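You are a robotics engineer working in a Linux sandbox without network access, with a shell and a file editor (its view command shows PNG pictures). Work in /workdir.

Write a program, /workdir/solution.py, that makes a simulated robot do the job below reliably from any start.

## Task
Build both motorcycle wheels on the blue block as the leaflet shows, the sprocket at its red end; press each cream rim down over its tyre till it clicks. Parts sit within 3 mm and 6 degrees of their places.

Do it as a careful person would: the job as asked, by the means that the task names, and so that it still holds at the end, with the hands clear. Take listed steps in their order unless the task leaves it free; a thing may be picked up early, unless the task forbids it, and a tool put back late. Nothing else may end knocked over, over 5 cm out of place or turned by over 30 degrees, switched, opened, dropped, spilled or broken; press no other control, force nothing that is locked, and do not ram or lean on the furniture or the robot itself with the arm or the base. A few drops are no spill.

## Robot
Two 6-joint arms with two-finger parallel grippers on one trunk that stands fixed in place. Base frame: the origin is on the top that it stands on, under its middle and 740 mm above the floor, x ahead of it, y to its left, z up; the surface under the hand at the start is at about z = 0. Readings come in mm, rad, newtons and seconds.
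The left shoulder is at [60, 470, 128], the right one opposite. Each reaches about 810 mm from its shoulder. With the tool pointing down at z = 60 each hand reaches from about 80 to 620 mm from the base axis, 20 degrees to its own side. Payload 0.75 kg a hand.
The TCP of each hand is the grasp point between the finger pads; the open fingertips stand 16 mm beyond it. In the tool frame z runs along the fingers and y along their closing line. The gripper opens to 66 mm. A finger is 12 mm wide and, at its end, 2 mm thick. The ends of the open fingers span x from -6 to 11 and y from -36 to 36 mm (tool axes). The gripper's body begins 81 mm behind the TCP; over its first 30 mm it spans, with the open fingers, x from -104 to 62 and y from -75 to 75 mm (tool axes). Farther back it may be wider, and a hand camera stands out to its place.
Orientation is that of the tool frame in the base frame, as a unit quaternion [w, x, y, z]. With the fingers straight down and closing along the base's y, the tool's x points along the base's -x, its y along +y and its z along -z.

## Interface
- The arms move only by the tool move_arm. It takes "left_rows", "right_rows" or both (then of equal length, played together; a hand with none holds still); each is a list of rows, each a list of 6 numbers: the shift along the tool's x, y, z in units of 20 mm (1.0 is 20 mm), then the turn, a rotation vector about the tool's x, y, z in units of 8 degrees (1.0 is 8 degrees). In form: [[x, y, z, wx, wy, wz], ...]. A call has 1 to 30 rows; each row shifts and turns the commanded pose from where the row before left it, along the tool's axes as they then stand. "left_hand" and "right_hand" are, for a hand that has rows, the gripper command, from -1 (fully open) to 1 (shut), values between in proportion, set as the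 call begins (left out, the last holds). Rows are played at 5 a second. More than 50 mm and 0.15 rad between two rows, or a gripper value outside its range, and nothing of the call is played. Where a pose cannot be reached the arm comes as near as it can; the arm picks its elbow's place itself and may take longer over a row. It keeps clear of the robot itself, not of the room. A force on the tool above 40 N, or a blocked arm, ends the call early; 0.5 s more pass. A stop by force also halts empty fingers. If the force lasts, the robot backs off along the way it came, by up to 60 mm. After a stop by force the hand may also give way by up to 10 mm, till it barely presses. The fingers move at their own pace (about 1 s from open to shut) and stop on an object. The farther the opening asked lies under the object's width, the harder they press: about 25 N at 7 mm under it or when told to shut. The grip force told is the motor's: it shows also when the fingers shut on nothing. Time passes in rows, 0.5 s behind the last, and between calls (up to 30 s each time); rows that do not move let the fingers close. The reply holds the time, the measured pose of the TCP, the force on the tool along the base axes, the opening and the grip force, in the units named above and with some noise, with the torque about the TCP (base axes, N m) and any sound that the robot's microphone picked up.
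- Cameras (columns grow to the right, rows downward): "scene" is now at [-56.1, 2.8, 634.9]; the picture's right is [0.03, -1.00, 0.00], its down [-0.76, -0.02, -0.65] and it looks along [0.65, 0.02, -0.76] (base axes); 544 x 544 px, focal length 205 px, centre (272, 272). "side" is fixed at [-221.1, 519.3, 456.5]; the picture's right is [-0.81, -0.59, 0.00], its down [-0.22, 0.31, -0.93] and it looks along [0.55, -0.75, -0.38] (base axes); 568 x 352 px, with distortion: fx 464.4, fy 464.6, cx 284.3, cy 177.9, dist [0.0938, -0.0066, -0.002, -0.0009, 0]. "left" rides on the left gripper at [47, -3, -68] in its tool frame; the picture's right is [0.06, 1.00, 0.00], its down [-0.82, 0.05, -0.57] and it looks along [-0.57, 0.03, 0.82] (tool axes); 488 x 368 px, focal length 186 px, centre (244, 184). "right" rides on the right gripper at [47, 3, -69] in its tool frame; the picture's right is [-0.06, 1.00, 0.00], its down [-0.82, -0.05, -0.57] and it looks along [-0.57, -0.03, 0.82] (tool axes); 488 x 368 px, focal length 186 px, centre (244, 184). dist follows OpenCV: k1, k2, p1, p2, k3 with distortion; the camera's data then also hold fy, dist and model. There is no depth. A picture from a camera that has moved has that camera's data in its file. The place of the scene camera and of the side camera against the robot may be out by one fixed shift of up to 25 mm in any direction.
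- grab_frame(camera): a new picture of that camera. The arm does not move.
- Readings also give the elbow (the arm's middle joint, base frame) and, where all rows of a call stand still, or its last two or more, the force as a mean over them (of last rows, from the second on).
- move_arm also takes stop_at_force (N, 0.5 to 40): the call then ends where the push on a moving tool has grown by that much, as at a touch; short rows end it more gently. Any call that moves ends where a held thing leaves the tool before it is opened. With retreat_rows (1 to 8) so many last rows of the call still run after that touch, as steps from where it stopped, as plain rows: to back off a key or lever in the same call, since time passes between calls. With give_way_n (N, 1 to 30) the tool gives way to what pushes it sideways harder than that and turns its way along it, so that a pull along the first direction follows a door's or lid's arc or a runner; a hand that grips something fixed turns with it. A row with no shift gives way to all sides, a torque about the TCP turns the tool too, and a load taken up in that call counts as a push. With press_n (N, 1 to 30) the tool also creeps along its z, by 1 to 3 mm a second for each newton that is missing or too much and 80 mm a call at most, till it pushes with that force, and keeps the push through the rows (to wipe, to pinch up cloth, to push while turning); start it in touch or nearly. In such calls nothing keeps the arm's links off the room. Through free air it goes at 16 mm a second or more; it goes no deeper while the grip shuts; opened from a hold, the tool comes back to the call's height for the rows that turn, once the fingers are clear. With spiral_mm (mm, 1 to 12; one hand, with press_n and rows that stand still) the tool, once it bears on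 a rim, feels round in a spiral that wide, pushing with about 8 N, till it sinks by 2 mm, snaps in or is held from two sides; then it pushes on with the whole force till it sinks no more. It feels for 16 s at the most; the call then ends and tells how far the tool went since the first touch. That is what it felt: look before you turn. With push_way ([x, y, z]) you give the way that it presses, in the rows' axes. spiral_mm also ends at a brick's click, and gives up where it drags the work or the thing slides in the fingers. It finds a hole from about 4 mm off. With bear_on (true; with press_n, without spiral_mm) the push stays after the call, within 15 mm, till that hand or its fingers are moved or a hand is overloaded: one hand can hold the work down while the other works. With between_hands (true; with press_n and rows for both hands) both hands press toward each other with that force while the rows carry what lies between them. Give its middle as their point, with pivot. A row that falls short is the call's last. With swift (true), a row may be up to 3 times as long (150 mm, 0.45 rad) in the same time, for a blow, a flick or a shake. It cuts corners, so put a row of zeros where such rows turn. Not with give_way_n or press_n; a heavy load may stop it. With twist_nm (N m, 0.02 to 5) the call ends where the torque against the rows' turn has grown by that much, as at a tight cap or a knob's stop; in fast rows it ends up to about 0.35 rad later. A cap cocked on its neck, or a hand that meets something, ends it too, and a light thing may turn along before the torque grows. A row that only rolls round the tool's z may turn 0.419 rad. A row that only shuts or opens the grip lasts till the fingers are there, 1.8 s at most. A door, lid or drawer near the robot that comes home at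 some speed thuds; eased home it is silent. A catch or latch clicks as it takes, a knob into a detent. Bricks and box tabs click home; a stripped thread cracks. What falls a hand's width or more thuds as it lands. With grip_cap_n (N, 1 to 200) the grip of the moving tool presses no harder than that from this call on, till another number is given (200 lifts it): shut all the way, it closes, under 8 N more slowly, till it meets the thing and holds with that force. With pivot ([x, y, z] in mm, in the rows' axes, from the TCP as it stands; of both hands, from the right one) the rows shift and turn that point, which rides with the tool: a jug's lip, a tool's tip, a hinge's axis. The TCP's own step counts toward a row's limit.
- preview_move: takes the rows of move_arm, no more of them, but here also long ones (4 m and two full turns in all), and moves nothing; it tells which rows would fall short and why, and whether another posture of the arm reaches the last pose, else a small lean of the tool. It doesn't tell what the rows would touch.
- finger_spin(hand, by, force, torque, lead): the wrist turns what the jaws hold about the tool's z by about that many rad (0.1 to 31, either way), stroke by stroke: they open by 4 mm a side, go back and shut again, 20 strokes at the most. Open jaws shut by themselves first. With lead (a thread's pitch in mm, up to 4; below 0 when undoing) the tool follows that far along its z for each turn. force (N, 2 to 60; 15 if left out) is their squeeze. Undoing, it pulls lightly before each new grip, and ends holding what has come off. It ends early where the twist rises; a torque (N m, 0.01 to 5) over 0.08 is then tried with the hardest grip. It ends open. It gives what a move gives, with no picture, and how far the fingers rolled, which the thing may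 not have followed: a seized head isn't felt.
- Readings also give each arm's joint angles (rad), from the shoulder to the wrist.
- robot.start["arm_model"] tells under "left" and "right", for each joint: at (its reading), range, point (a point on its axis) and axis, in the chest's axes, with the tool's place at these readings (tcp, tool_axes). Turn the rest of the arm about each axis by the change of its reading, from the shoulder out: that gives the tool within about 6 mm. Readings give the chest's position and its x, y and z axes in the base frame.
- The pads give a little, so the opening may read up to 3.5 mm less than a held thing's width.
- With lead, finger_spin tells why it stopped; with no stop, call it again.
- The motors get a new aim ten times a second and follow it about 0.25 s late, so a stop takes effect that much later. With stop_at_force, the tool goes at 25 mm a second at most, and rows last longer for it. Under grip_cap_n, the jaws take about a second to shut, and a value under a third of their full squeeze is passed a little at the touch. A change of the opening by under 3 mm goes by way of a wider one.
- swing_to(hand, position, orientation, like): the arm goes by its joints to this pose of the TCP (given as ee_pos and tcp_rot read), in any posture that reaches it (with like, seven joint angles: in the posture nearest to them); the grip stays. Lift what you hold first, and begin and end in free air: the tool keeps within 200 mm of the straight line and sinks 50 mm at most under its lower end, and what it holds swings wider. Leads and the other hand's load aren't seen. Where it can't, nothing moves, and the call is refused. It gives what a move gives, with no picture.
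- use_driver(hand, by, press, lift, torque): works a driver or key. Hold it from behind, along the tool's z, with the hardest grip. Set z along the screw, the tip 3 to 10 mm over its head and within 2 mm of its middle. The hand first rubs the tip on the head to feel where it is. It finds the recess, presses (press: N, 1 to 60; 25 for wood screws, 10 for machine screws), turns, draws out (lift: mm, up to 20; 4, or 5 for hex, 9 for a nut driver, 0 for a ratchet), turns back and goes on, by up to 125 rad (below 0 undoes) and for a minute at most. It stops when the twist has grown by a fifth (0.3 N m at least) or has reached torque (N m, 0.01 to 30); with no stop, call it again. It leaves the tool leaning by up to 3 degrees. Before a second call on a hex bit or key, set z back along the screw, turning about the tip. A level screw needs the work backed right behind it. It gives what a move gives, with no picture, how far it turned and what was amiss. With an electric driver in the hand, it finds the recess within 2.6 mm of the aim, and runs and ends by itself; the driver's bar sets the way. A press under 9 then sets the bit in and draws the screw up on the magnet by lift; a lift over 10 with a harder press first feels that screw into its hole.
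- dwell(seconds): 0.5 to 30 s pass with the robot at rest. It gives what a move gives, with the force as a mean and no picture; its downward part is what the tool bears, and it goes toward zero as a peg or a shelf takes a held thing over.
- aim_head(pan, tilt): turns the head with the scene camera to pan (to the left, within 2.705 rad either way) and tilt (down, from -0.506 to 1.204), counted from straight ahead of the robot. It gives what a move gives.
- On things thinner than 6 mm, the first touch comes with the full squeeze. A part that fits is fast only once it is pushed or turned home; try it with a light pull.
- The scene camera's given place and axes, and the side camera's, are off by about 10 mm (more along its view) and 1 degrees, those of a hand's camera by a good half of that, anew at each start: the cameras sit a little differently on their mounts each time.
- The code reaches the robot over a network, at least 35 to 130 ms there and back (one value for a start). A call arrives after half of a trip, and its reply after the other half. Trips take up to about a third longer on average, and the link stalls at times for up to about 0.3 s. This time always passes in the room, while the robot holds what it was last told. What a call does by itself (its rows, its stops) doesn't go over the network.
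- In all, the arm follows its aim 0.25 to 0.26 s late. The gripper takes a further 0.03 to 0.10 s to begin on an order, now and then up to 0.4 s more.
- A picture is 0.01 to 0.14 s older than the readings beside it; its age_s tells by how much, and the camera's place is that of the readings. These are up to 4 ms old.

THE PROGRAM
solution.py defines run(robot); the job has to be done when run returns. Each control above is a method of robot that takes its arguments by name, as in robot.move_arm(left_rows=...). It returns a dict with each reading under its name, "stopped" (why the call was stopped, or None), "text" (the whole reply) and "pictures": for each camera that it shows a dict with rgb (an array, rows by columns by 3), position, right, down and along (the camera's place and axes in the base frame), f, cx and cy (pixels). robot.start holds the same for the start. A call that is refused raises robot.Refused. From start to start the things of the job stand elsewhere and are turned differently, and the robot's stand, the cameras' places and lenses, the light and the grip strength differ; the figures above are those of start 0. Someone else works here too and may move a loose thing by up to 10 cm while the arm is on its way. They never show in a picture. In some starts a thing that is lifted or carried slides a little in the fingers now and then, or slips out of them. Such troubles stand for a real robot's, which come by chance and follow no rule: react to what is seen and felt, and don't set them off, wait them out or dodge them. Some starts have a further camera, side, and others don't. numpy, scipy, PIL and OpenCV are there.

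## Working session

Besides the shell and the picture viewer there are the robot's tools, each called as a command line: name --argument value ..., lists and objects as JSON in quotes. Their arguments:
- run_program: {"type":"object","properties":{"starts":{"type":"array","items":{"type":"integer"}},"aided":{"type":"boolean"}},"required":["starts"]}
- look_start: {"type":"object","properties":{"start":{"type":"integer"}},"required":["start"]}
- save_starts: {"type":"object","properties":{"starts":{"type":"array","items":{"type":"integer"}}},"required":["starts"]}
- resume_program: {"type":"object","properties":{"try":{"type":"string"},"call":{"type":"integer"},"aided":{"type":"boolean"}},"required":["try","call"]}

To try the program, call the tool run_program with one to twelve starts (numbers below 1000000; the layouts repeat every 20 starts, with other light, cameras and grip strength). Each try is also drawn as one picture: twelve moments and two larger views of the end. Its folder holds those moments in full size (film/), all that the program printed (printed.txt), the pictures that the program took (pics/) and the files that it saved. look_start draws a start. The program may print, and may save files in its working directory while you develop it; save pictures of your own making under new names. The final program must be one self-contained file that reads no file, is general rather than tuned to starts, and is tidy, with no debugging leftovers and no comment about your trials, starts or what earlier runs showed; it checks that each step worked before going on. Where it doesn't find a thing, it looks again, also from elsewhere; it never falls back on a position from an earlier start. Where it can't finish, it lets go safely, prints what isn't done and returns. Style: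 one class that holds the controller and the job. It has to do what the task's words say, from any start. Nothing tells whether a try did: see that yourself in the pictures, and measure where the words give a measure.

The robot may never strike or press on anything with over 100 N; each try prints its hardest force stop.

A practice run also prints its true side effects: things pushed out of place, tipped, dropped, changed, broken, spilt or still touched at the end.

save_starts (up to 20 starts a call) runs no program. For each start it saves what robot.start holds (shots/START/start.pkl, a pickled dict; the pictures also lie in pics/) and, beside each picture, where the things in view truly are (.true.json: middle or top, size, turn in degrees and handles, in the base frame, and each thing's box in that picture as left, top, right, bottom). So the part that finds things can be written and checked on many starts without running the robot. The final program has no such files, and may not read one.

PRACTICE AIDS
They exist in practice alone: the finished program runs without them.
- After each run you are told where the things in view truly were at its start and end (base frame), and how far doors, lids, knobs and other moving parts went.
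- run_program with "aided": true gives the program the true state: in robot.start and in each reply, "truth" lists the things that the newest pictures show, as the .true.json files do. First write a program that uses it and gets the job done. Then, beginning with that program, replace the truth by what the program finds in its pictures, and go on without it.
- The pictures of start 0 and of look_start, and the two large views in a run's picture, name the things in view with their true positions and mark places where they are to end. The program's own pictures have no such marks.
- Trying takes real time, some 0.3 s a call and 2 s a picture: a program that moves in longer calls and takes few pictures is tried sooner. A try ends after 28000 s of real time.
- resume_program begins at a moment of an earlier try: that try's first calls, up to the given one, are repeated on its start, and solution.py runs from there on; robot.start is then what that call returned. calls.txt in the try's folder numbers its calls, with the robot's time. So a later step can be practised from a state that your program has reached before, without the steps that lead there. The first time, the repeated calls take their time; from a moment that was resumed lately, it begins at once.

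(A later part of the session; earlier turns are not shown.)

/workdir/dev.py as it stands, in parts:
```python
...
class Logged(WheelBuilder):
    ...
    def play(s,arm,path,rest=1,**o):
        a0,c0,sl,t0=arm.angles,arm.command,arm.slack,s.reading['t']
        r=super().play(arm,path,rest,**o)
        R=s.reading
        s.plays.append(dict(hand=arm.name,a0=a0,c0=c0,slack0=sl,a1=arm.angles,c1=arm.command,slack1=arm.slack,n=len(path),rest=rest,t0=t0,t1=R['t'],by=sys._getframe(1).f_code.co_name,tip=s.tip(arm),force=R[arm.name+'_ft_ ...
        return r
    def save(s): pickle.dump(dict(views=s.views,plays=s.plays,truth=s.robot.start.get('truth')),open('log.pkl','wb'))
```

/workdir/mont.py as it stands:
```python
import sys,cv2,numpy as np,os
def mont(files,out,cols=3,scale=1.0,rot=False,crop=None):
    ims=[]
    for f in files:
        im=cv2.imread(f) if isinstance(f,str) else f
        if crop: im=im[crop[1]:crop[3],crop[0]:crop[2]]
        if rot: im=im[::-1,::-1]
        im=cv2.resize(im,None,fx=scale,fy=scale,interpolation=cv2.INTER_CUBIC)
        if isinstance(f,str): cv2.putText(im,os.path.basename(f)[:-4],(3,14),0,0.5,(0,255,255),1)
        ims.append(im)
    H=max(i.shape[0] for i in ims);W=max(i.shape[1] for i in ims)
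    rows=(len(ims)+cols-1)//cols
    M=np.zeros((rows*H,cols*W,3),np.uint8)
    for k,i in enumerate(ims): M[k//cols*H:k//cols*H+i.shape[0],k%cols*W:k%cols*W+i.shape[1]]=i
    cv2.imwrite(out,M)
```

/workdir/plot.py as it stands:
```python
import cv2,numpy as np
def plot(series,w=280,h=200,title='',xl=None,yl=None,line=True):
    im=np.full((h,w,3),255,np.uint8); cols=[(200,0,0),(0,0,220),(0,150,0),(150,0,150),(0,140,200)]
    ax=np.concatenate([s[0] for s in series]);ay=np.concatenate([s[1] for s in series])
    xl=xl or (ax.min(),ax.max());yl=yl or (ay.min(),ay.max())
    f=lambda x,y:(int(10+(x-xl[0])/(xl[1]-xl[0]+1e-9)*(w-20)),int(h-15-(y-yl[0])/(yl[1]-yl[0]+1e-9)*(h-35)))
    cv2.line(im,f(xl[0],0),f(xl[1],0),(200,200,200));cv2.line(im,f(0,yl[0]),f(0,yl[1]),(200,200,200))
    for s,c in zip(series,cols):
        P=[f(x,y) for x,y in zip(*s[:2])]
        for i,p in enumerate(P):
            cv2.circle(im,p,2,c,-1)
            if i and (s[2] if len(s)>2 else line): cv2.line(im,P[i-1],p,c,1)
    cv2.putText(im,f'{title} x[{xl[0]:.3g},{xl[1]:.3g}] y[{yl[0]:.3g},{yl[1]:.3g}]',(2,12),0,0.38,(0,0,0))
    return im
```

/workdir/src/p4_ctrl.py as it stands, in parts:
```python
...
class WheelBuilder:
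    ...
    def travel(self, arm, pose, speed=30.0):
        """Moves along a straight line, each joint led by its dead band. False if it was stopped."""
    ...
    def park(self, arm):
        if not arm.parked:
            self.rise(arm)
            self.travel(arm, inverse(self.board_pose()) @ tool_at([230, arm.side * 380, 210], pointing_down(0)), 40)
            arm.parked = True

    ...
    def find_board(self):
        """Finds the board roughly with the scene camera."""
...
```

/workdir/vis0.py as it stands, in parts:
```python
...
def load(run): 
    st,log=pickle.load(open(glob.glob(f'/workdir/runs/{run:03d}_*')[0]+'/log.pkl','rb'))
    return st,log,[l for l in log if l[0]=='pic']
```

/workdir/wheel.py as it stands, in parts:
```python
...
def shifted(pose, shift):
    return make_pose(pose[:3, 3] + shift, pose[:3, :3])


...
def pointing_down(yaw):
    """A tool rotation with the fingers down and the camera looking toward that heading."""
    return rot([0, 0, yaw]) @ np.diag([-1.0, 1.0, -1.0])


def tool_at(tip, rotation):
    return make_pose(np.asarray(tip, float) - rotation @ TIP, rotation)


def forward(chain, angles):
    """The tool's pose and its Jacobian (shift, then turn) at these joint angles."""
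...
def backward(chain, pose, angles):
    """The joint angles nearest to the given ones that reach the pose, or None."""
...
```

run_program --starts '[1,2,3,4,5,6,7,8]' --aided true

```text
start 1: the program ran to its end; ended at 193 s after 151 calls; force stops 0; side effects: none; picture: runs/010_start1/film.png
truly, at the start (base frame, mm): brake drum middle [253.0, 38.0, 23.0], turned -90.0 degrees; chain sprocket middle [253.0, -30.0, 23.0], turned -90.0 degrees; grey wheel core middle [431.0, 249.0, 5.0], turned 18.0 degrees; treaded tyre middle [416.0, -157.0, 24.0], turned -131.0 degrees; grey wheel core middle [269.0, 188.0, 16.0], turned -143.0 degrees; treaded tyre middle [270.0, -202.0, 21.0], turned 17.0 degrees; cream wheel rim middle [180.0, 187.0, 12.0], turned 48.0 degrees; cream wheel rim middle [163.0, -148.0, 6.0], turned -143.0 degrees; wheel block middle [355.0, 0.0, 34.0], turned -90.0 degrees; wheel project board middle [325.0, 0.0, 12.0], turned -90.0 degrees; wheel leaflet middle [596.0, -22.0, 133.0], turned -92.0 degrees
truly, at the end (base frame, mm): brake drum middle [253.0, 38.0, 23.0], turned -90.0 degrees; chain sprocket middle [253.0, -30.0, 23.0], turned -90.0 degrees; grey wheel core middle [431.0, 249.0, 5.0], turned 18.0 degrees; treaded tyre middle [416.0, -157.0, 24.0], turned -131.0 degrees; grey wheel core middle [269.0, 188.0, 16.0], turned -143.0 degrees; treaded tyre middle [270.0, -202.0, 21.0], turned 17.0 degrees; cream wheel rim middle [180.0, 187.0, 12.0], turned 48.0 degrees; cream wheel rim middle [163.0, -148.0, 6.0], turned -143.0 degrees; red tape gun middle [369.0, -556.0, 29.0], turned 10.0 degrees; address label middle [360.0, -740.0, 75.0], turned -90.0 degrees; brown carton left top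 flap middle [215.0, -745.0, 9.0], turned to 0.0 degrees (shut 90.0, open 0.0); brown carton left wall middle [125.0, -745.0, 9.0], turned to 2.0 degrees (shut 90.0, open 0.0); label feeder middle [386.0, -740.0, 38.0], turned -90.0 degrees; wheel block middle [355.0, 0.0, 34.0], turned -90.0 degrees; wheel project board middle [325.0, 0.0, 12.0], turned -90.0 degrees
truly, parts that move: brown carton left top flap turns from 90 (shut) to 0 (open) degrees: 0 at the start, 0 to 0 on the way, 0 at the end; brown carton left wall turns from 90 (shut) to 0 (open) degrees: 2 at the start, 2 to 2 on the way, 2 at the end
True [-9. 16.  0.]
[np.True_, np.True_, np.True_] [ 6.37 -0.28 -0.2 ]
[1, 10, 2, 10, 6, 10, 0, 3] [0.9 0.3 2.3 0.3 1.6 0.3 0.8 0.3]
[np.True_, np.True_, np.True_] [0.7  6.87 8.2 ]
[2, 7, 1, 10, 1, 10, 1, 9] [1.5 0.4 0.9 0.1 1.5 0.2 1.2 0.2]

start 2: the program ran to its end; ended at 176 s after 135 calls; force stops 0; side effects: none; picture: runs/010_start2/film.png
truly, at the start (base frame, mm): brake drum middle [153.0, -12.0, 23.0], turned -90.0 degrees; chain sprocket middle [153.0, -80.0, 23.0], turned -90.0 degrees; grey wheel core middle [242.0, 85.0, 16.0], turned 147.0 degrees; treaded tyre middle [321.0, -231.0, 21.0], turned -108.0 degrees; grey wheel core middle [344.0, 184.0, 12.0], turned -8.0 degrees; treaded tyre middle [197.0, -258.0, 22.0], turned 13.0 degrees; cream wheel rim middle [221.0, 196.0, 6.0], turned -129.0 degrees; cream wheel rim middle [39.0, -175.0, 6.0], turned 23.0 degrees; wheel leaflet middle [508.0, -23.0, 133.0], turned -89.0 degrees; wheel block middle [255.0, -50.0, 34.0], turned -90.0 degrees; wheel project board middle [225.0, -50.0, 12.0], turned -90.0 degrees
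truly, at the end (base frame, mm): brake drum middle [153.0, -12.0, 23.0], turned -90.0 degrees; chain sprocket middle [153.0, -80.0, 23.0], turned -90.0 degrees; grey wheel core middle [242.0, 85.0, 16.0], turned 147.0 degrees; treaded tyre middle [321.0, -231.0, 21.0], turned -108.0 degrees; grey wheel core middle [344.0, 184.0, 12.0], turned -8.0 degrees; treaded tyre middle [197.0, -258.0, 22.0], turned 13.0 degrees; cream wheel rim middle [221.0, 196.0, 6.0], turned -129.0 degrees; cream wheel rim middle [39.0, -175.0, 6.0], turned 23.0 degrees; red tape gun middle [269.0, -606.0, 29.0], turned 10.0 degrees; wheel block middle [255.0, -50.0, 34.0], turned -90.0 degrees; wheel project board middle [225.0, -50.0, 12.0], turned -90.0 degrees; address label middle [260.0, -790.0, 75.0], turned -90.0 degrees
True [ 7. 10.  0.]
[np.True_, np.True_, np.True_] [-1.92  3.75  4.88]
[3, 1, 1, 10, 1, 10, 0, 1] [0.6 0.3 0.4 0.1 1.  0.2 1.  0.1]
[np.True_, np.True_, np.True_] [ 6.13  1.73 -3.02]
[1, 9, 1, 7, 1, 10, 1, 10] [1.8 0.2 2.2 0.2 1.  0.3 1.5 0.3]

start 3: the program ran to its end; ended at 167 s after 129 calls; force stops 0; side effects: none; picture: runs/010_start3/film.png
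truly, at the start (base frame, mm): brake drum middle [203.0, 38.0, 23.0], turned -90.0 degrees; chain sprocket middle [203.0, -30.0, 23.0], turned -90.0 degrees; grey wheel core middle [389.0, -122.0, 16.0], turned 65.0 degrees; treaded tyre middle [359.0, -248.0, 11.0], turned 86.0 degrees; grey wheel core middle [241.0, 259.0, 5.0], turned -84.0 degrees; treaded tyre middle [109.0, -109.0, 6.0], turned -128.0 degrees; cream wheel rim middle [153.0, 113.0, 17.0], turned -64.0 degrees; cream wheel rim middle [222.0, -94.0, 17.0], turned -77.0 degrees; wheel block middle [305.0, 0.0, 34.0], turned -90.0 degrees; wheel project board middle [275.0, 0.0, 12.0], turned -90.0 degrees; wheel leaflet middle [555.0, 45.0, 133.0], turned -88.0 degrees
truly, at the end (base frame, mm): brake drum middle [203.0, 38.0, 23.0], turned -90.0 degrees; chain sprocket middle [203.0, -30.0, 23.0], turned -90.0 degrees; grey wheel core middle [389.0, -122.0, 16.0], turned 65.0 degrees; treaded tyre middle [359.0, -248.0, 11.0], turned 86.0 degrees; grey wheel core middle [301.0, 261.0, 5.0], turned -84.0 degrees; treaded tyre middle [109.0, -109.0, 6.0], turned -128.0 degrees; cream wheel rim middle [153.0, 113.0, 17.0], turned -64.0 degrees; cream wheel rim middle [222.0, -94.0, 17.0], turned -77.0 degrees; red tape gun middle [319.0, -556.0, 29.0], turned 10.0 degrees; address label middle [310.0, -740.0, 75.0], turned -90.0 degrees; label feeder middle [336.0, -740.0, 38.0], turned -90.0 degrees; brown carton left top flap middle [165.0, -745.0, 9.0], turned to 0.0 degrees (shut 90.0, open 0.0); wheel block middle [305.0, 0.0, 34.0], turned -90.0 degrees; wheel project board middle [275.0, 0.0, 12.0], turned -90.0 degrees
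truly, parts that move: brown carton left top flap turns from 90 (shut) to 0 (open) degrees: 0 at the start, 0 to 0 on the way, 0 at the end
True [5. 0. 0.]
[np.True_, np.True_, np.True_] [ 0.49  1.06 -7.88]
[0, 10, 2, 5, 0, 10] [1.3 0.2 1.4 0.2 0.9 0.3]
[np.True_, np.True_, np.True_] [ 1.96  3.37 -0.89]
[1, 1, 1, 10, 1, 3, 5, 10, 1, 1] [0.4 0.4 2.5 0.3 0.5 0.4 1.2 0.3 1.5 0.4]

start 4: the program ran to its end; ended at 178 s after 133 calls; force stops 0; side effects: none; picture: runs/010_start4/film.png
truly, at the start (base frame, mm): brake drum middle [203.0, -12.0, 23.0], turned -90.0 degrees; chain sprocket middle [203.0, -80.0, 23.0], turned -90.0 degrees; grey wheel core middle [345.0, 110.0, 23.0], turned -90.0 degrees; treaded tyre middle [280.0, -188.0, 21.0], turned 101.0 degrees; grey wheel core middle [240.0, 81.0, 16.0], turned -4.0 degrees; treaded tyre middle [300.0, -307.0, 6.0], turned 95.0 degrees; cream wheel rim middle [308.0, 194.0, 6.0], turned 129.0 degrees; cream wheel rim middle [134.0, -169.0, 13.0], turned -19.0 degrees; wheel block middle [305.0, -50.0, 34.0], turned -90.0 degrees; wheel leaflet middle [534.0, -123.0, 133.0], turned -89.0 degrees; wheel project board middle [275.0, -50.0, 12.0], turned -90.0 degrees
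truly, at the end (base frame, mm): brake drum middle [203.0, -12.0, 23.0], turned -90.0 degrees; chain sprocket middle [203.0, -80.0, 23.0], turned -90.0 degrees; grey wheel core middle [345.0, 110.0, 23.0], turned -90.0 degrees; treaded tyre middle [280.0, -188.0, 21.0], turned 101.0 degrees; grey wheel core middle [240.0, 81.0, 16.0], turned -4.0 degrees; treaded tyre middle [300.0, -307.0, 6.0], turned 95.0 degrees; cream wheel rim middle [308.0, 194.0, 6.0], turned 129.0 degrees; cream wheel rim middle [134.0, -169.0, 13.0], turned -19.0 degrees; red tape gun middle [319.0, -606.0, 29.0], turned 10.0 degrees; wheel block middle [305.0, -50.0, 34.0], turned -90.0 degrees; wheel project board middle [275.0, -50.0, 12.0], turned -90.0 degrees; wheel leaflet middle [534.0, -123.0, 133.0], turned -89.0 degrees; address label middle [310.0, -790.0, 75.0], turned -90.0 degrees
True [-3. 10.  0.]
[np.True_, np.True_, np.True_] [-2.4  -2.06 -0.71]
[1, 10, 1, 6, 1, 10, 1, 10] [1.7 0.7 2.5 0.2 0.9 0.2 1.1 0.2]
[np.True_, np.True_, np.True_] [ 3.18 -4.5   4.98]
[1, 1, 0, 10, 1, 0, 1, 10] [1.8 0.2 1.4 0.3 0.8 0.2 2.  0.1]

start 5: the program ran to its end; ended at 191 s after 158 calls; force stops 0; side effects: none; picture: runs/010_start5/film.png
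truly, at the start (base frame, mm): brake drum middle [153.0, -12.0, 23.0], turned -90.0 degrees; chain sprocket middle [153.0, -80.0, 23.0], turned -90.0 degrees; grey wheel core middle [286.0, 186.0, 12.0], turned 166.0 degrees; treaded tyre middle [40.0, -189.0, 6.0], turned -165.0 degrees; grey wheel core middle [259.0, 101.0, 16.0], turned 132.0 degrees; treaded tyre middle [195.0, -314.0, 6.0], turned -116.0 degrees; cream wheel rim middle [132.0, 138.0, 17.0], turned -78.0 degrees; cream wheel rim middle [297.0, -261.0, 20.0], turned -27.0 degrees; wheel block middle [255.0, -50.0, 34.0], turned -90.0 degrees; wheel leaflet middle [484.0, -20.0, 133.0], turned -90.0 degrees; wheel project board middle [225.0, -50.0, 12.0], turned -90.0 degrees
truly, at the end (base frame, mm): brake drum middle [153.0, -12.0, 23.0], turned -90.0 degrees; chain sprocket middle [153.0, -80.0, 23.0], turned -90.0 degrees; grey wheel core middle [286.0, 186.0, 12.0], turned 166.0 degrees; treaded tyre middle [40.0, -189.0, 6.0], turned -165.0 degrees; grey wheel core middle [259.0, 101.0, 16.0], turned 132.0 degrees; treaded tyre middle [152.0, -371.0, 6.0], turned -115.0 degrees; cream wheel rim middle [132.0, 138.0, 17.0], turned -78.0 degrees; cream wheel rim middle [297.0, -261.0, 20.0], turned -27.0 degrees; red tape gun middle [269.0, -606.0, 29.0], turned 10.0 degrees; wheel block middle [255.0, -50.0, 34.0], turned -90.0 degrees; wheel project board middle [225.0, -50.0, 12.0], turned -90.0 degrees; address label middle [260.0, -790.0, 75.0], turned -90.0 degrees
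True [15.    6.    0.03]
[np.True_, np.True_, np.True_] [1.81 2.67 3.25]
[3, 10, 0, 10, 2, 10, 1, 10] [1.4 0.3 2.  0.3 0.7 0.3 0.9 0.2]
[np.True_, np.True_, np.True_] [-1.08  0.95  4.04]
[1, 10, 1, 10, 1, 10, 1, 10] [2.1 0.2 0.3 0.4 1.  0.3 0.3 0.1]

start 6: the program ran to its end; ended at 192 s after 146 calls; force stops 0; side effects: none; picture: runs/010_start6/film.png
truly, at the start (base frame, mm): brake drum middle [203.0, 88.0, 23.0], turned -90.0 degrees; chain sprocket middle [203.0, 20.0, 23.0], turned -90.0 degrees; grey wheel core middle [322.0, 302.0, 5.0], turned -170.0 degrees; treaded tyre middle [308.0, -206.0, 6.0], turned -162.0 degrees; grey wheel core middle [187.0, 237.0, 16.0], turned -46.0 degrees; treaded tyre middle [198.0, -109.0, 17.0], turned -101.0 degrees; cream wheel rim middle [269.0, 253.0, 17.0], turned 106.0 degrees; cream wheel rim middle [167.0, 146.0, 19.0], turned 163.0 degrees; red tape gun middle [319.0, -506.0, 29.0], turned 10.0 degrees; address label middle [310.0, -690.0, 75.0], turned -90.0 degrees; label feeder middle [336.0, -690.0, 38.0], turned -90.0 degrees; brown carton left top flap middle [165.0, -695.0, 9.0], turned to 0.0 degrees (shut 90.0, open 0.0); brown carton front top flap middle [169.0, -730.0, 2.0], turned to 0.0 degrees (shut 90.0, open 0.0); wheel block middle [305.0, 50.0, 34.0], turned -90.0 degrees; wheel project board middle [275.0, 50.0, 12.0], turned -90.0 degrees; wheel leaflet middle [556.0, 122.0, 133.0], turned -87.0 degrees
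truly, at the end (base frame, mm): brake drum middle [203.0, 88.0, 23.0], turned -90.0 degrees; chain sprocket middle [203.0, 20.0, 23.0], turned -90.0 degrees; grey wheel core middle [322.0, 302.0, 5.0], turned -170.0 degrees; treaded tyre middle [308.0, -206.0, 6.0], turned -162.0 degrees; grey wheel core middle [187.0, 237.0, 16.0], turned -46.0 degrees; treaded tyre middle [198.0, -109.0, 17.0], turned -101.0 degrees; cream wheel rim middle [269.0, 253.0, 17.0], turned 106.0 degrees; cream wheel rim middle [167.0, 146.0, 19.0], turned 163.0 degrees; red tape gun middle [319.0, -506.0, 29.0], turned 10.0 degrees; address label middle [310.0, -690.0, 75.0], turned -90.0 degrees; label feeder middle [336.0, -690.0, 38.0], turned -90.0 degrees; brown carton left top flap middle [165.0, -695.0, 9.0], turned to 0.0 degrees (shut 90.0, open 0.0); wheel block middle [305.0, 50.0, 34.0], turned -90.0 degrees; wheel project board middle [275.0, 50.0, 12.0], turned -90.0 degrees; brown carton front top flap middle [169.0, -730.0, 2.0], turned to 0.0 degrees (shut 90.0, open 0.0); wheel leaflet middle [556.0, 122.0, 133.0], turned -87.0 degrees
truly, parts that move: brown carton left top flap turns from 90 (shut) to 0 (open) degrees: 0 at the start, 0 to 0 on the way, 0 at the end; brown carton front top flap turns from 90 (shut) to 0 (open) degrees: 0 at the start, 0 to 0 on the way, 0 at the end; brown carton left wall turns from 90 (shut) to 0 (open) degrees: 2 at the start, 2 to 2 on the way, 2 at the end
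True [1. 6. 0.]
[np.True_, np.True_, np.True_] [ 2.    6.54 -2.67]
[1, 10, 3, 10, 1, 9, 1, 1, 0, 10] [1.  0.2 0.5 0.5 1.8 0.4 1.3 0.2 1.2 0.1]
[np.True_, np.True_, np.True_] [-7.88  1.92 -0.9 ]
[1, 10, 0, 10, 1, 10] [2.8 0.3 2.2 0.3 2.5 0.5]

start 7: the program ran to its end; ended at 197 s after 155 calls; force stops 0; side effects: none; picture: runs/010_start7/film.png
truly, at the start (base frame, mm): brake drum middle [153.0, -12.0, 23.0], turned -90.0 degrees; chain sprocket middle [153.0, -80.0, 23.0], turned -90.0 degrees; grey wheel core middle [323.0, 169.0, 16.0], turned -43.0 degrees; treaded tyre middle [310.0, -313.0, 6.0], turned -167.0 degrees; grey wheel core middle [267.0, 88.0, 16.0], turned -50.0 degrees; treaded tyre middle [136.0, -235.0, 17.0], turned 87.0 degrees; cream wheel rim middle [140.0, 163.0, 17.0], turned -151.0 degrees; cream wheel rim middle [40.0, -152.0, 6.0], turned -21.0 degrees; wheel block middle [255.0, -50.0, 34.0], turned -90.0 degrees; wheel project board middle [225.0, -50.0, 12.0], turned -90.0 degrees; wheel leaflet middle [486.0, -119.0, 133.0], turned -93.0 degrees
truly, at the end (base frame, mm): brake drum middle [153.0, -12.0, 23.0], turned -90.0 degrees; chain sprocket middle [153.0, -80.0, 23.0], turned -90.0 degrees; grey wheel core middle [323.0, 169.0, 16.0], turned -43.0 degrees; treaded tyre middle [310.0, -313.0, 6.0], turned -167.0 degrees; grey wheel core middle [267.0, 88.0, 16.0], turned -50.0 degrees; treaded tyre middle [136.0, -235.0, 17.0], turned 87.0 degrees; cream wheel rim middle [140.0, 163.0, 17.0], turned -151.0 degrees; cream wheel rim middle [40.0, -152.0, 6.0], turned -21.0 degrees; red tape gun middle [269.0, -606.0, 29.0], turned 10.0 degrees; wheel block middle [255.0, -50.0,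 34.0], turned -90.0 degrees; wheel leaflet middle [486.0, -119.0, 133.0], turned -93.0 degrees; wheel project board middle [225.0, -50.0, 12.0], turned -90.0 degrees; address label middle [260.0, -790.0, 75.0], turned -90.0 degrees
True [-5. -2.  0.]
[np.True_, np.True_, np.True_] [ 2.38  3.56 -3.56]
[0, 10, 2, 10, 5, 3, 2, 10] [1.6 0.6 3.  0.2 1.5 0.2 2.1 0.2]
[np.True_, np.True_, np.True_] [ 6.11 -0.95 -9.83]
[0, 10, 3, 4, 7, 10, 1, 10] [1.1 0.1 3.  0.3 0.9 0.1 0.8 0.3]

start 8: the program ran to its end; ended at 195 s after 142 calls; force stops 0; side effects: none; picture: runs/010_start8/film.png
truly, at the start (base frame, mm): brake drum middle [253.0, -12.0, 23.0], turned -90.0 degrees; chain sprocket middle [253.0, -80.0, 23.0], turned -90.0 degrees; grey wheel core middle [436.0, 34.0, 16.0], turned 90.0 degrees; treaded tyre middle [241.0, -176.0, 21.0], turned 64.0 degrees; grey wheel core middle [275.0, 161.0, 16.0], turned 160.0 degrees; treaded tyre middle [351.0, -297.0, 11.0], turned 165.0 degrees; cream wheel rim middle [162.0, -205.0, 6.0], turned 90.0 degrees; cream wheel rim middle [275.0, 86.0, 17.0], turned -5.0 degrees; wheel block middle [355.0, -50.0, 34.0], turned -90.0 degrees; wheel project board middle [325.0, -50.0, 12.0], turned -90.0 degrees; wheel leaflet middle [589.0, -18.0, 133.0], turned -93.0 degrees
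truly, at the end (base frame, mm): brake drum middle [253.0, -12.0, 23.0], turned -90.0 degrees; chain sprocket middle [253.0, -80.0, 23.0], turned -90.0 degrees; grey wheel core middle [436.0, 34.0, 16.0], turned 90.0 degrees; treaded tyre middle [241.0, -176.0, 21.0], turned 64.0 degrees; grey wheel core middle [275.0, 161.0, 16.0], turned 160.0 degrees; treaded tyre middle [351.0, -297.0, 11.0], turned 165.0 degrees; cream wheel rim middle [162.0, -205.0, 6.0], turned 90.0 degrees; cream wheel rim middle [275.0, 86.0, 17.0], turned -5.0 degrees; red tape gun middle [369.0, -606.0, 29.0], turned 10.0 degrees; wheel project board middle [325.0, -50.0, 12.0], turned -90.0 degrees; wheel block middle [355.0, -50.0, 34.0], turned -90.0 degrees; address label middle [360.0, -790.0, 75.0], turned -90.0 degrees
True [ 3.   -6.   -0.03]
[np.True_, np.True_, np.True_] [-2.07  1.12  1.08]
[0, 10, 1, 6, 1, 10, 1, 2] [0.3 0.3 1.6 0.2 1.7 0.1 1.3 1. ]
[np.True_, np.True_, np.True_] [-2.46 -1.26  2.48]
[0, 10, 0, 10, 3, 9, 1, 10] [ 1.   0.3  0.8  0.3  2.   0.2  2.6 -1. ]
```

```bash
cd /workdir; cat > ana3.py <<'EOF'
import pickle,glob,numpy as np,sys
np.set_printoptions(suppress=True,linewidth=200,precision=1)
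L=pickle.load(open('runs/010_start1/log.pkl','rb'))
for p in L['plays'][6:50]:
    print(p['hand'][0],p['by'][:3],f"{p['t1']-p['t0']:.1f}",'dc',(p['c1']-p['c0'])*1e3,'da',(p['a1']-p['a0'])*1e3,'lag',(p['c1']-p['a1'])*1e3,'tip',p['tip'])
EOF
python3 ana3.py
```

```text
l tra 3.8 dc [  65.8  518.9 -444.9  -88.3 -111.1 1083.4] da [  59.6  489.1 -433.9  -79.3 -110.9 1073. ] lag [ 2.7 10.2 -5.6  4.9 -3.6  3.9] tip [-70.1  39.2 104.5]
l tra 1.3 dc [   6.2   25.8   91.7   -4.  -111.1   10.3] da [   3.8   32.2   68.9   -4.1 -100.1    8.6] lag [  5.1   3.8  17.1   4.9 -14.6   5.7] tip [-70.7  38.5  69.3]
l nud 1.0 dc [ 2.9  2.7 -2.3  0.8 -0.6 -1. ] da [ 3.5  4.2  1.6 -0.4 -3.   2. ] lag [  4.5   2.3  13.3   6.1 -12.1   2.6] tip [-72.2  37.9  66.9]
l tra 1.4 dc [-10.7  20.1  45.5   9.7 -67.4 -11.1] da [ -3.   14.9  47.3   3.3 -63.1  -0.1] lag [ -3.2   7.5  11.5  12.5 -16.5  -8.4] tip [-72.8  39.5  46. ]
l nud 0.9 dc [  1.    6.4  -2.3  -0.8 -10.1  -1.5] da [  0.1   3.9   4.    0.1 -18.8   0.4] lag [ -2.2  10.    5.3  11.7  -7.8 -10.3] tip [-71.8  37.2  43.1]
l nud 1.0 dc [ 0.8 -5.4  2.1 -0.5  1.2 -0.3] da [-0.1 -0.1  0.9 -0.  -0.8 -0. ] lag [ -1.4   4.7   6.5  11.2  -5.8 -10.6] tip [-71.8  37.4  42.9]
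l nud 1.0 dc [ 0.5 -3.8 -2.3 -0.4  8.6  1. ] da [-0.3  0.1  0.6  0.7  0.7 -0.2] lag [-0.5  0.7  3.7 10.1  2.1 -9.3] tip [-71.9  37.7  42.6]
l nud 1.0 dc [ 0.3 -2.6 -1.4 -0.1  1.6 -1.6] da [ 0.4  0.3 -0.6 -0.5  4.4  0.3] lag [ -0.7  -2.2   2.8  10.6  -0.6 -11.2] tip [-72.3  38.4  42.6]
l nud 1.0 dc [ 0.3 -1.7 -1.2 -0.2 -9.3  1. ] da [-0.1  0.8 -1.1  1.8 -3.7 -5.2] lag [-0.2 -4.7  2.7  8.6 -6.2 -5. ] tip [-72.1  37.3  42.6]
l nud 1.0 dc [ 0.2 -1.  -1.1 -6.5 10.   9.1] da [-0.1 -0.2  0.4 -1.8  4.2  0.3] lag [-0.  -5.6  1.2  3.9 -0.5  3.8] tip [-72.2  38.4  42.5]
l nud 1.0 dc [ 0.1 -0.7 -0.7  0.8 -9.   2.2] da [-0.1  0.  -0.7 -5.2 -5.5 10.1] lag [ 0.1 -6.3  1.2  9.9 -4.1 -4. ] tip [-70.6  37.5  42.7]
l nud 1.0 dc [  0.   -0.5  -0.7   9.7  12.  -10.8] da [-0.2 -0.3  0.1  6.1  0.9 -5.6] lag [ 0.4 -6.5  0.4 13.4  7.1 -9.3] tip [-71.7  37.3  42.8]
l nud 0.9 dc [-0.  -0.5 -0.4 -0.8  3.7 -0.6] da [ 0.2 -0.1  0.5  0.2  0.1 -0.5] lag [ 0.2 -6.9 -0.5 12.5 10.6 -9.3] tip [-71.9  37.4  42.7]
l nud 1.0 dc [ 0.  -0.3 -0.2 -4.5  2.9 -0.3] da [ 1.1 -0.1 -0.4 -1.9 13.4 -4. ] lag [-0.9 -7.1 -0.2  9.8  0.1 -5.5] tip [-73.2  39.8  42.9]
l tra 1.7 dc [   1.2  -75.5 -124.5    2.8  177.2    2.4] da [   0.2  -42.1 -131.3    3.8  182.9    2.2] lag [  0.1 -40.5   6.5   8.8  -5.6  -5.2] tip [-72.9  37.4 100.4]
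l tra 8.0 dc [ -605.6  -108.3   205.6    -3.1   -76.4 -3508.9] da [ -602.3  -154.9   223.4     5.    -86.4 -3508.6] lag [ -3.2   6.1 -11.3   0.7   4.4  -5.6] tip [102.7 249.3 105.6]
l tra 1.4 dc [   2.2  107.4   80.2  -10.1 -150.3   12.4] da [   1.3  101.3   65.5  -11.8 -140.6    7.4] lag [-2.3 12.2  3.4  2.4 -5.4 -0.5] tip [107.1 248.8  43. ]
l nud 1.0 dc [  0.8 -48.6  -2.3   6.1  18.1   0.2] da [ -0.9 -10.8   2.6   7.2  10.1  -0.2] lag [ -0.6 -25.7  -1.4   1.3   2.6  -0.1] tip [104.7 249.   47. ]
l nud 1.0 dc [  0.2  -7.3  -2.3  -7.6 -10.   -7.6] da [ 0.7 -7.5 -0.8 -1.9 -2.  -5.8] lag [ -1.  -25.5  -2.9  -4.4  -5.4  -1.8] tip [105.9 248.4  50.5]
l tra 1.3 dc [  4.   60.9  48.7   5.9 -97.6  13.9] da [  6.4  23.2  33.7  -0.4 -86.8  19.4] lag [ -3.4  12.2  12.    1.8 -16.3  -7.4] tip [107.9 245.7  31.3]
l nud 1.0 dc [ -1.   10.2   6.5 -14.2   1.2  -8.4] da [  0.2   8.7  10.1  -6.1  -7.  -12.6] lag [-4.6 13.8  8.4 -6.3 -8.1 -3.1] tip [105.9 248.1  24.8]
l nud 1.0 dc [-0.7 -5.4  0.8 -3.9  1.2 14.4] da [  0.5   2.1   0.3 -11.2  -0.   11.1] lag [-5.8  6.2  8.8  1.1 -6.8  0.1] tip [106.7 249.9  23.9]
l nud 1.0 dc [-0.3 -3.1 -2.3 10.7  0.8  1.1] da [-1.1  0.5 -0.4  8.9  1.   2. ] lag [-5.   2.6  7.   2.9 -7.  -0.8] tip [105.9 249.   23.7]
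l nud 1.0 dc [-0.6 -2.1 -1.7 -0.8 -1.4 -9.2] da [ 0.3  0.4  0.4  0.5 -4.4  1.2] lag [ -5.8   0.2   4.9   1.7  -4.1 -11.2] tip [106.4 248.4  23.5]
l nud 1.0 dc [-0.3 -1.3 -1.1 -4.7 10.2 -3. ] da [-3.7  0.4 -0.1 -1.3  5.9 -7.1] lag [-2.5 -1.5  3.9 -1.7  0.2 -7. ] tip [106.3 250.7  23.4]
l nud 1.0 dc [  1.  -22.8  -0.8  12.3  -1.2  -4.7] da [-0.8 -0.3  0.4  7.8 -0.1 -4.8] lag [ -0.7 -23.9   2.7   2.8  -0.9  -7. ] tip [105.6 249.7  23.4]
l nud 1.0 dc [ 0.5 -3.8 -0.4  2.2 -7.7 -0.8] da [ 0.2 -0.8 -0.2  2.4 -3.9 -0.4] lag [ -0.3 -27.    2.5   2.6  -4.6  -7.4] tip [106.2 248.7  23.7]
l nud 0.9 dc [ 0.4 -2.9 -0.4 -0.8  9.9  1. ] da [ 0.1 -1.1  0.2 -0.6  1.4 -2.7] lag [  0.  -28.8   2.    2.5   3.8  -3.6] tip [106.  248.9  24.2]
l nud 1.0 dc [ 0.3 -2.  -0.2 -0.7  1.   8. ] da [ 1.  -0.6  0.2 -1.4  0.4  1.3] lag [ -0.7 -30.2   1.6   3.1   4.5   3.2] tip [105.8 248.8  24.4]
l nud 1.0 dc [ 0.5 -1.5 -0.1 -1.1  0.4  2.5] da [ 0.1 -2.8  0.9 -0.3  1.6  8.4] lag [ -0.3 -28.9   0.6   2.4   3.2  -2.7] tip [105.5 249.1  25.4]
l tra 1.8 dc [   1.3  -93.1 -140.3    2.9  231.2   -4.7] da [  -1.1  -91.6 -130.7    3.7  225.    -7. ] lag [  2.1 -30.5  -9.    1.5   9.4  -0.5] tip [105.7 248.7 101.5]
l tra 5.2 dc [ 380.3 -252.3  357.1   -2.1 -100.9 2283.8] da [ 381.1 -258.3  340.3   -5.6  -91.1 2281.3] lag [  1.2 -24.5   7.8   5.1  -0.3   2.1] tip [-55.5 187.8 106.7]
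l tra 1.4 dc [  -7.9   94.9   84.7   10.5 -145.2  -10. ] da [  -7.7   56.2   85.9    9.7 -135.8   -8.6] lag [ 1.  14.1  6.5  5.9 -9.6  0.7] tip [-56.2 190.   63.3]
l nud 1.0 dc [ 1.   6.6 -2.3  5.9 -9.6 -3.2] da [-0.6 10.1  0.9  0.9 -6.6  0.2] lag [  2.7  10.6   3.3  10.9 -12.7  -2.7] tip [-55.9 189.7  59.5]
l nud 1.0 dc [ 0.5 -5.4 -1.3  6.2 -5.7 -4.2] da [ 0.6  0.  -0.5  8.7 -8.6  0.1] lag [ 2.6  5.2  2.6  8.4 -9.8 -7.1] tip [-56.1 186.9  59.6]
l nud 1.0 dc [ 0.6 -3.8 -1.1 -8.5 10.7 -3.4] da [ 0.3  0.3 -0.3  0.  -0.2 -1.9] lag [ 2.9  1.2  1.8 -0.1  1.  -8.6] tip [-56.1 186.8  59.6]
l nud 0.9 dc [ 0.5 -2.6 -0.8 -4.5  3.9 -1.8] da [  2.1   0.7  -0.  -12.5   1.2  -2.8] lag [ 1.3 -2.1  0.9  7.9  3.7 -7.6] tip [-55.  188.1  59.3]
l nud 1.0 dc [  2.3 -25.7  -0.6   0.8   4.   12.2] da [-0.3 -1.3 -0.3  1.3  9.6 -1.4] lag [  3.9 -26.6   0.7   7.4  -1.8   6. ] tip [-56.2 189.5  59.9]
l nud 1.0 dc [  2.1  -3.3  -0.5   0.8 -12.3   5.8] da [ 0.4 -3.5 -1.2  1.  -7.1  7.3] lag [  5.6 -26.4   1.3   7.1  -7.1   4.5] tip [-55.2 187.5  61.4]
l tra 1.3 dc [ -0.8  74.6  42.8  -7.6 -74.4   4.7] da [  0.4  34.7  50.1  -5.2 -87.8   6.7] lag [ 4.4 13.6 -6.   4.8  6.3  2.5] tip [-56.7 188.4  35.9]
l nud 1.0 dc [-0.7 -5.4 -2.2 -1.4 -3.3 -1. ] da [ 0.2  0.   0.8  0.1 -1.2  0. ] lag [ 3.5  8.1 -9.1  3.3  4.3  1.4] tip [-56.8 188.4  35.7]
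l nud 1.0 dc [-0.4 -3.8 -1.3 -1.8 -3.4 -0.7] da [ 0.   0.2 -1.  -6.5  0.2  5.8] lag [ 3.1  4.1 -9.4  8.1  0.6 -5.2] tip [-55.6 188.9  35.8]
l nud 1.0 dc [ -0.3  -2.6  -1.2   9.   -1.8 -10.2] da [ -0.4   0.1  -1.1   9.5  -0.3 -13.8] lag [ 3.2  1.4 -9.6  7.6 -0.9 -1.6] tip [-56.6 187.6  36.1]
l nud 0.9 dc [-0.3 -1.8 -1.2 -8.6  1.2 11.5] da [ 0.1  0.  -1.3 -1.4  0.2  3.8] lag [ 2.8 -0.4 -9.5  0.4  0.   6.1] tip [-56.2 187.4  36.4]
```

```bash
cd /workdir; cat runs/008_start0/solution.py | head -60; cp solution.py collect1.py; cat > solution.py <<'EOF'
import sys; sys.path.insert(0,'/workdir')
from dev import *
def run(robot):
    b=Logged(robot)
    try:
        for a in b.arms.values(): b.park(a)
        b.find_board(); a=b.arms['right']
        b.travel(a,tool_at([30,-44,120],pointing_down(0)))
        b.tag='A'
        for i in range(10): b.play(a,[],2)
        b.tag='B'
        for i in range(20): b.play(a,[a.command+[0,0,0,0,1e-6*(-1)**i,0]],1)
        for j in (4,3,0,2):
            b.tag='C%d'%j
            for s in [1]*25+[-1]*25: b.play(a,[a.command+np.eye(6)[j]*1e-3*s*(2 if j==2 else 1)],1)
        for j in (0,1):
            b.tag='D%d'%j
            for s in [1]*25+[-1]*25:
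                P=shifted(forward(a.chain,a.command)[0],np.eye(3)[j]*0.4*s)
                b.play(a,[backward(a.chain,P,a.command)],1)
    finally: b.save()
EOF
```

```text
import sys; sys.path.insert(0,'/workdir')
from lib import *
def run(robot):
    d=Dev(robot); h='right'; data=[]
    def go(p,R=DOWN,**k):
        r=d.go(h,p,R,quiet=True,**k); data.append((h,np.array(p,float),R,{k:v for k,v in r.items() if k not in('truth','pictures','text')}))
    p=np.array([330,-90,130.])
    for i in range(8):
        go(p+[0,0,25],extra=1); go(p,extra=1)
    for ax in (0,1,2):
        p=p.copy(); p[ax]-=10; go(p,extra=1)
        for i in range(30):
            p=p.copy(); p[ax]-=0.2; go(p,extra=0)
    pickle.dump((robot.start,data),open('log.pkl','wb'))
```

run_program --starts '[1]'

```text
start 1: the program ran to its end; ended at 337 s after 334 calls; force stops 0; side effects: none; picture: runs/011_start1/film.png
truly, at the start (base frame, mm): brake drum middle [253.0, 38.0, 23.0], turned -90.0 degrees; chain sprocket middle [253.0, -30.0, 23.0], turned -90.0 degrees; grey wheel core middle [431.0, 249.0, 5.0], turned 18.0 degrees; treaded tyre middle [416.0, -157.0, 24.0], turned -131.0 degrees; grey wheel core middle [269.0, 188.0, 16.0], turned -143.0 degrees; treaded tyre middle [270.0, -202.0, 21.0], turned 17.0 degrees; cream wheel rim middle [180.0, 187.0, 12.0], turned 48.0 degrees; cream wheel rim middle [163.0, -148.0, 6.0], turned -143.0 degrees; wheel block middle [355.0, 0.0, 34.0], turned -90.0 degrees; wheel project board middle [325.0, 0.0, 12.0], turned -90.0 degrees; wheel leaflet middle [596.0, -22.0, 133.0], turned -92.0 degrees
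truly, at the end (base frame, mm): brake drum middle [253.0, 38.0, 23.0], turned -90.0 degrees; chain sprocket middle [253.0, -30.0, 23.0], turned -90.0 degrees; grey wheel core middle [431.0, 249.0, 5.0], turned 18.0 degrees; treaded tyre middle [416.0, -157.0, 24.0], turned -131.0 degrees; grey wheel core middle [269.0, 188.0, 16.0], turned -143.0 degrees; treaded tyre middle [270.0, -202.0, 21.0], turned 17.0 degrees; cream wheel rim middle [180.0, 187.0, 12.0], turned 48.0 degrees; cream wheel rim middle [163.0, -148.0, 6.0], turned -143.0 degrees; wheel block middle [355.0, 0.0, 34.0], turned -90.0 degrees; wheel project board middle [325.0, 0.0, 12.0], turned -90.0 degrees; wheel leaflet middle [596.0, -22.0, 133.0], turned -92.0 degrees
truly, parts that move: brown carton left top flap turns from 90 (shut) to 0 (open) degrees: 0 at the start, 0 to 0 on the way, 0 at the end; brown carton left wall turns from 90 (shut) to 0 (open) degrees: 2 at the start, 2 to 2 on the way, 2 at the end
```

```bash
cd /workdir; cat > ana3.py <<'EOF'
import pickle,glob,numpy as np,sys
from plot import plot
from mont import mont
np.set_printoptions(suppress=True,linewidth=200,precision=1)
L=pickle.load(open('runs/011_start1/log.pkl','rb'))
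ims=[]
for tag in ['A','B','C4','C3','C0','C2','D0','D1']:
    P=[p for p in L['plays'] if p['tag']==tag]
    A=np.array([p['a1'] for p in P]);C=np.array([p['c1'] for p in P]);T=np.array([p['tip'] for p in P]); n=np.arange(len(P))
    ims.append(plot([(n,(A[:,j]-A[0,j])*1e3) for j in (0,1,2)],w=400,h=170,title=tag+' j0 j1 j2'))
    ims.append(plot([(n,(A[:,j]-A[0,j])*1e3) for j in (3,4,5)],w=400,h=170,title=tag+' j3 j4 j5'))
    ims.append(plot([(n,(T[:,j]-T[0,j])) for j in (0,1,2)],w=400,h=170,title=tag+' tip'))
mont(ims,'v/a.png',cols=3)
EOF
python3 ana3.py
```

```text
(no output)
```

View /workdir/v/a.png

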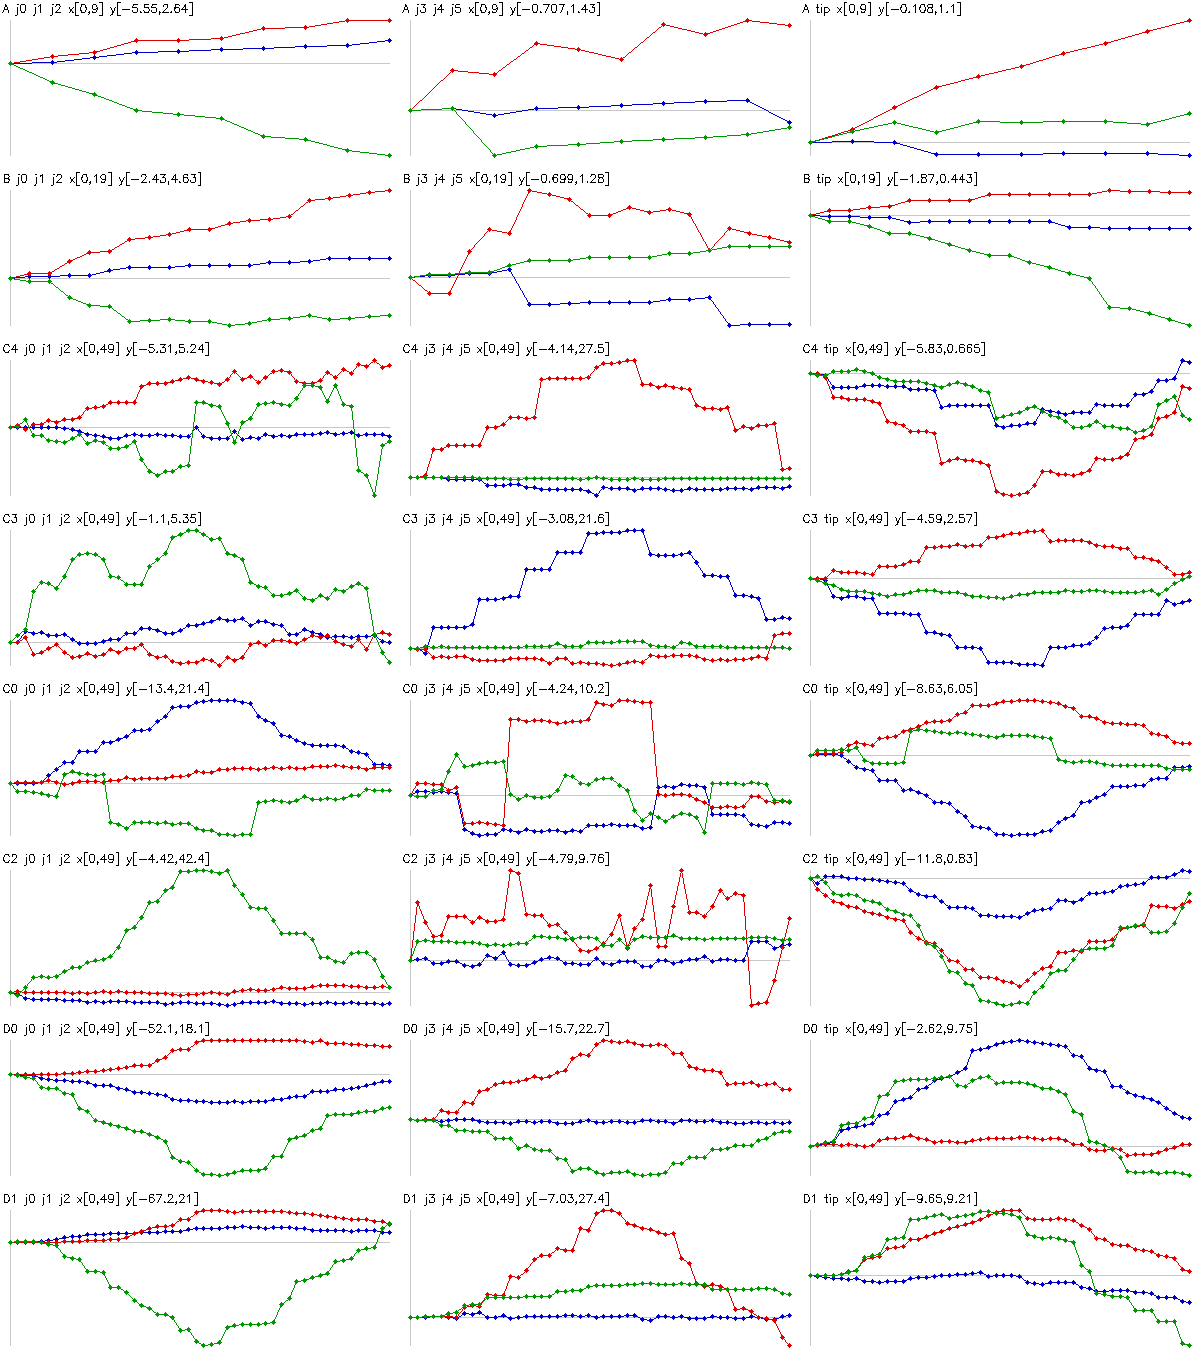

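```bash
cd /workdir; sed -n 100,104p runs/011_start1/calls.txt | cut -c1-400; cat > solution.py <<'EOF'
import sys; sys.path.insert(0,'/workdir')
from dev import *
def run(robot):
    b=Logged(robot)
    try:
        for a in b.arms.values(): b.park(a)
        b.find_board(); a=b.arms['right']
        b.travel(a,tool_at([30,-44,120],pointing_down(0)))
        b.tag='C0'
        for s in ([1]*25+[-1]*25)*3: b.play(a,[a.command+np.eye(6)[0]*1e-3*s],1)
        b.tag='E0'
        for s in [1,-1]*30: b.play(a,[a.command+np.eye(6)[0]*10e-3*s],1)
        b.tag='E4'
        for s in [1,-1]*30: b.play(a,[a.command+np.eye(6)[4]*20e-3*s],1)
        b.tag='F'
        for s in range(60): b.play(a,[a.command+np.array([0,1,1,1,1,1])*10e-3*u for u in (1,-1,0)],1)
        b.tag='G'
        for s in range(60): b.play(a,[a.command+np.array([0,1,1,1,1,1])*1e-3*u for u in (1,-1,0)],1)
    finally: b.save()
EOF
```

```text
100 107.4 s move_arm
101 108.4 s move_arm
102 109.4 s move_arm
103 110.4 s move_arm
104 111.4 s move_arm
```

run_program --starts '[2]'

```text
start 2: the program ran to its end; ended at 472 s after 394 calls; force stops 0; side effects: none; picture: runs/012_start2/film.png
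truly, at the start (base frame, mm): brake drum middle [153.0, -12.0, 23.0], turned -90.0 degrees; chain sprocket middle [153.0, -80.0, 23.0], turned -90.0 degrees; grey wheel core middle [242.0, 85.0, 16.0], turned 147.0 degrees; treaded tyre middle [321.0, -231.0, 21.0], turned -108.0 degrees; grey wheel core middle [344.0, 184.0, 12.0], turned -8.0 degrees; treaded tyre middle [197.0, -258.0, 22.0], turned 13.0 degrees; cream wheel rim middle [221.0, 196.0, 6.0], turned -129.0 degrees; cream wheel rim middle [39.0, -175.0, 6.0], turned 23.0 degrees; wheel leaflet middle [508.0, -23.0, 133.0], turned -89.0 degrees; wheel block middle [255.0, -50.0, 34.0], turned -90.0 degrees; wheel project board middle [225.0, -50.0, 12.0], turned -90.0 degrees
truly, at the end (base frame, mm): brake drum middle [153.0, -12.0, 23.0], turned -90.0 degrees; chain sprocket middle [153.0, -80.0, 23.0], turned -90.0 degrees; grey wheel core middle [242.0, 85.0, 16.0], turned 147.0 degrees; treaded tyre middle [321.0, -231.0, 21.0], turned -108.0 degrees; grey wheel core middle [344.0, 184.0, 12.0], turned -8.0 degrees; treaded tyre middle [197.0, -258.0, 22.0], turned 13.0 degrees; cream wheel rim middle [221.0, 196.0, 6.0], turned -129.0 degrees; cream wheel rim middle [39.0, -175.0, 6.0], turned 23.0 degrees; wheel block middle [255.0, -50.0, 34.0], turned -90.0 degrees; wheel project board middle [225.0, -50.0, 12.0], turned -90.0 degrees; wheel leaflet middle [508.0, -23.0, 133.0], turned -89.0 degrees
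```

```bash
cd /workdir; sed -i "s/011_start1/012_start2/; s/for tag in .*/for tag in ['C0','E0','E4','F','G']:/; s/w=400,h=170/w=520,h=200/g" ana3.py; python3 ana3.py
```

```text
(no output)
```

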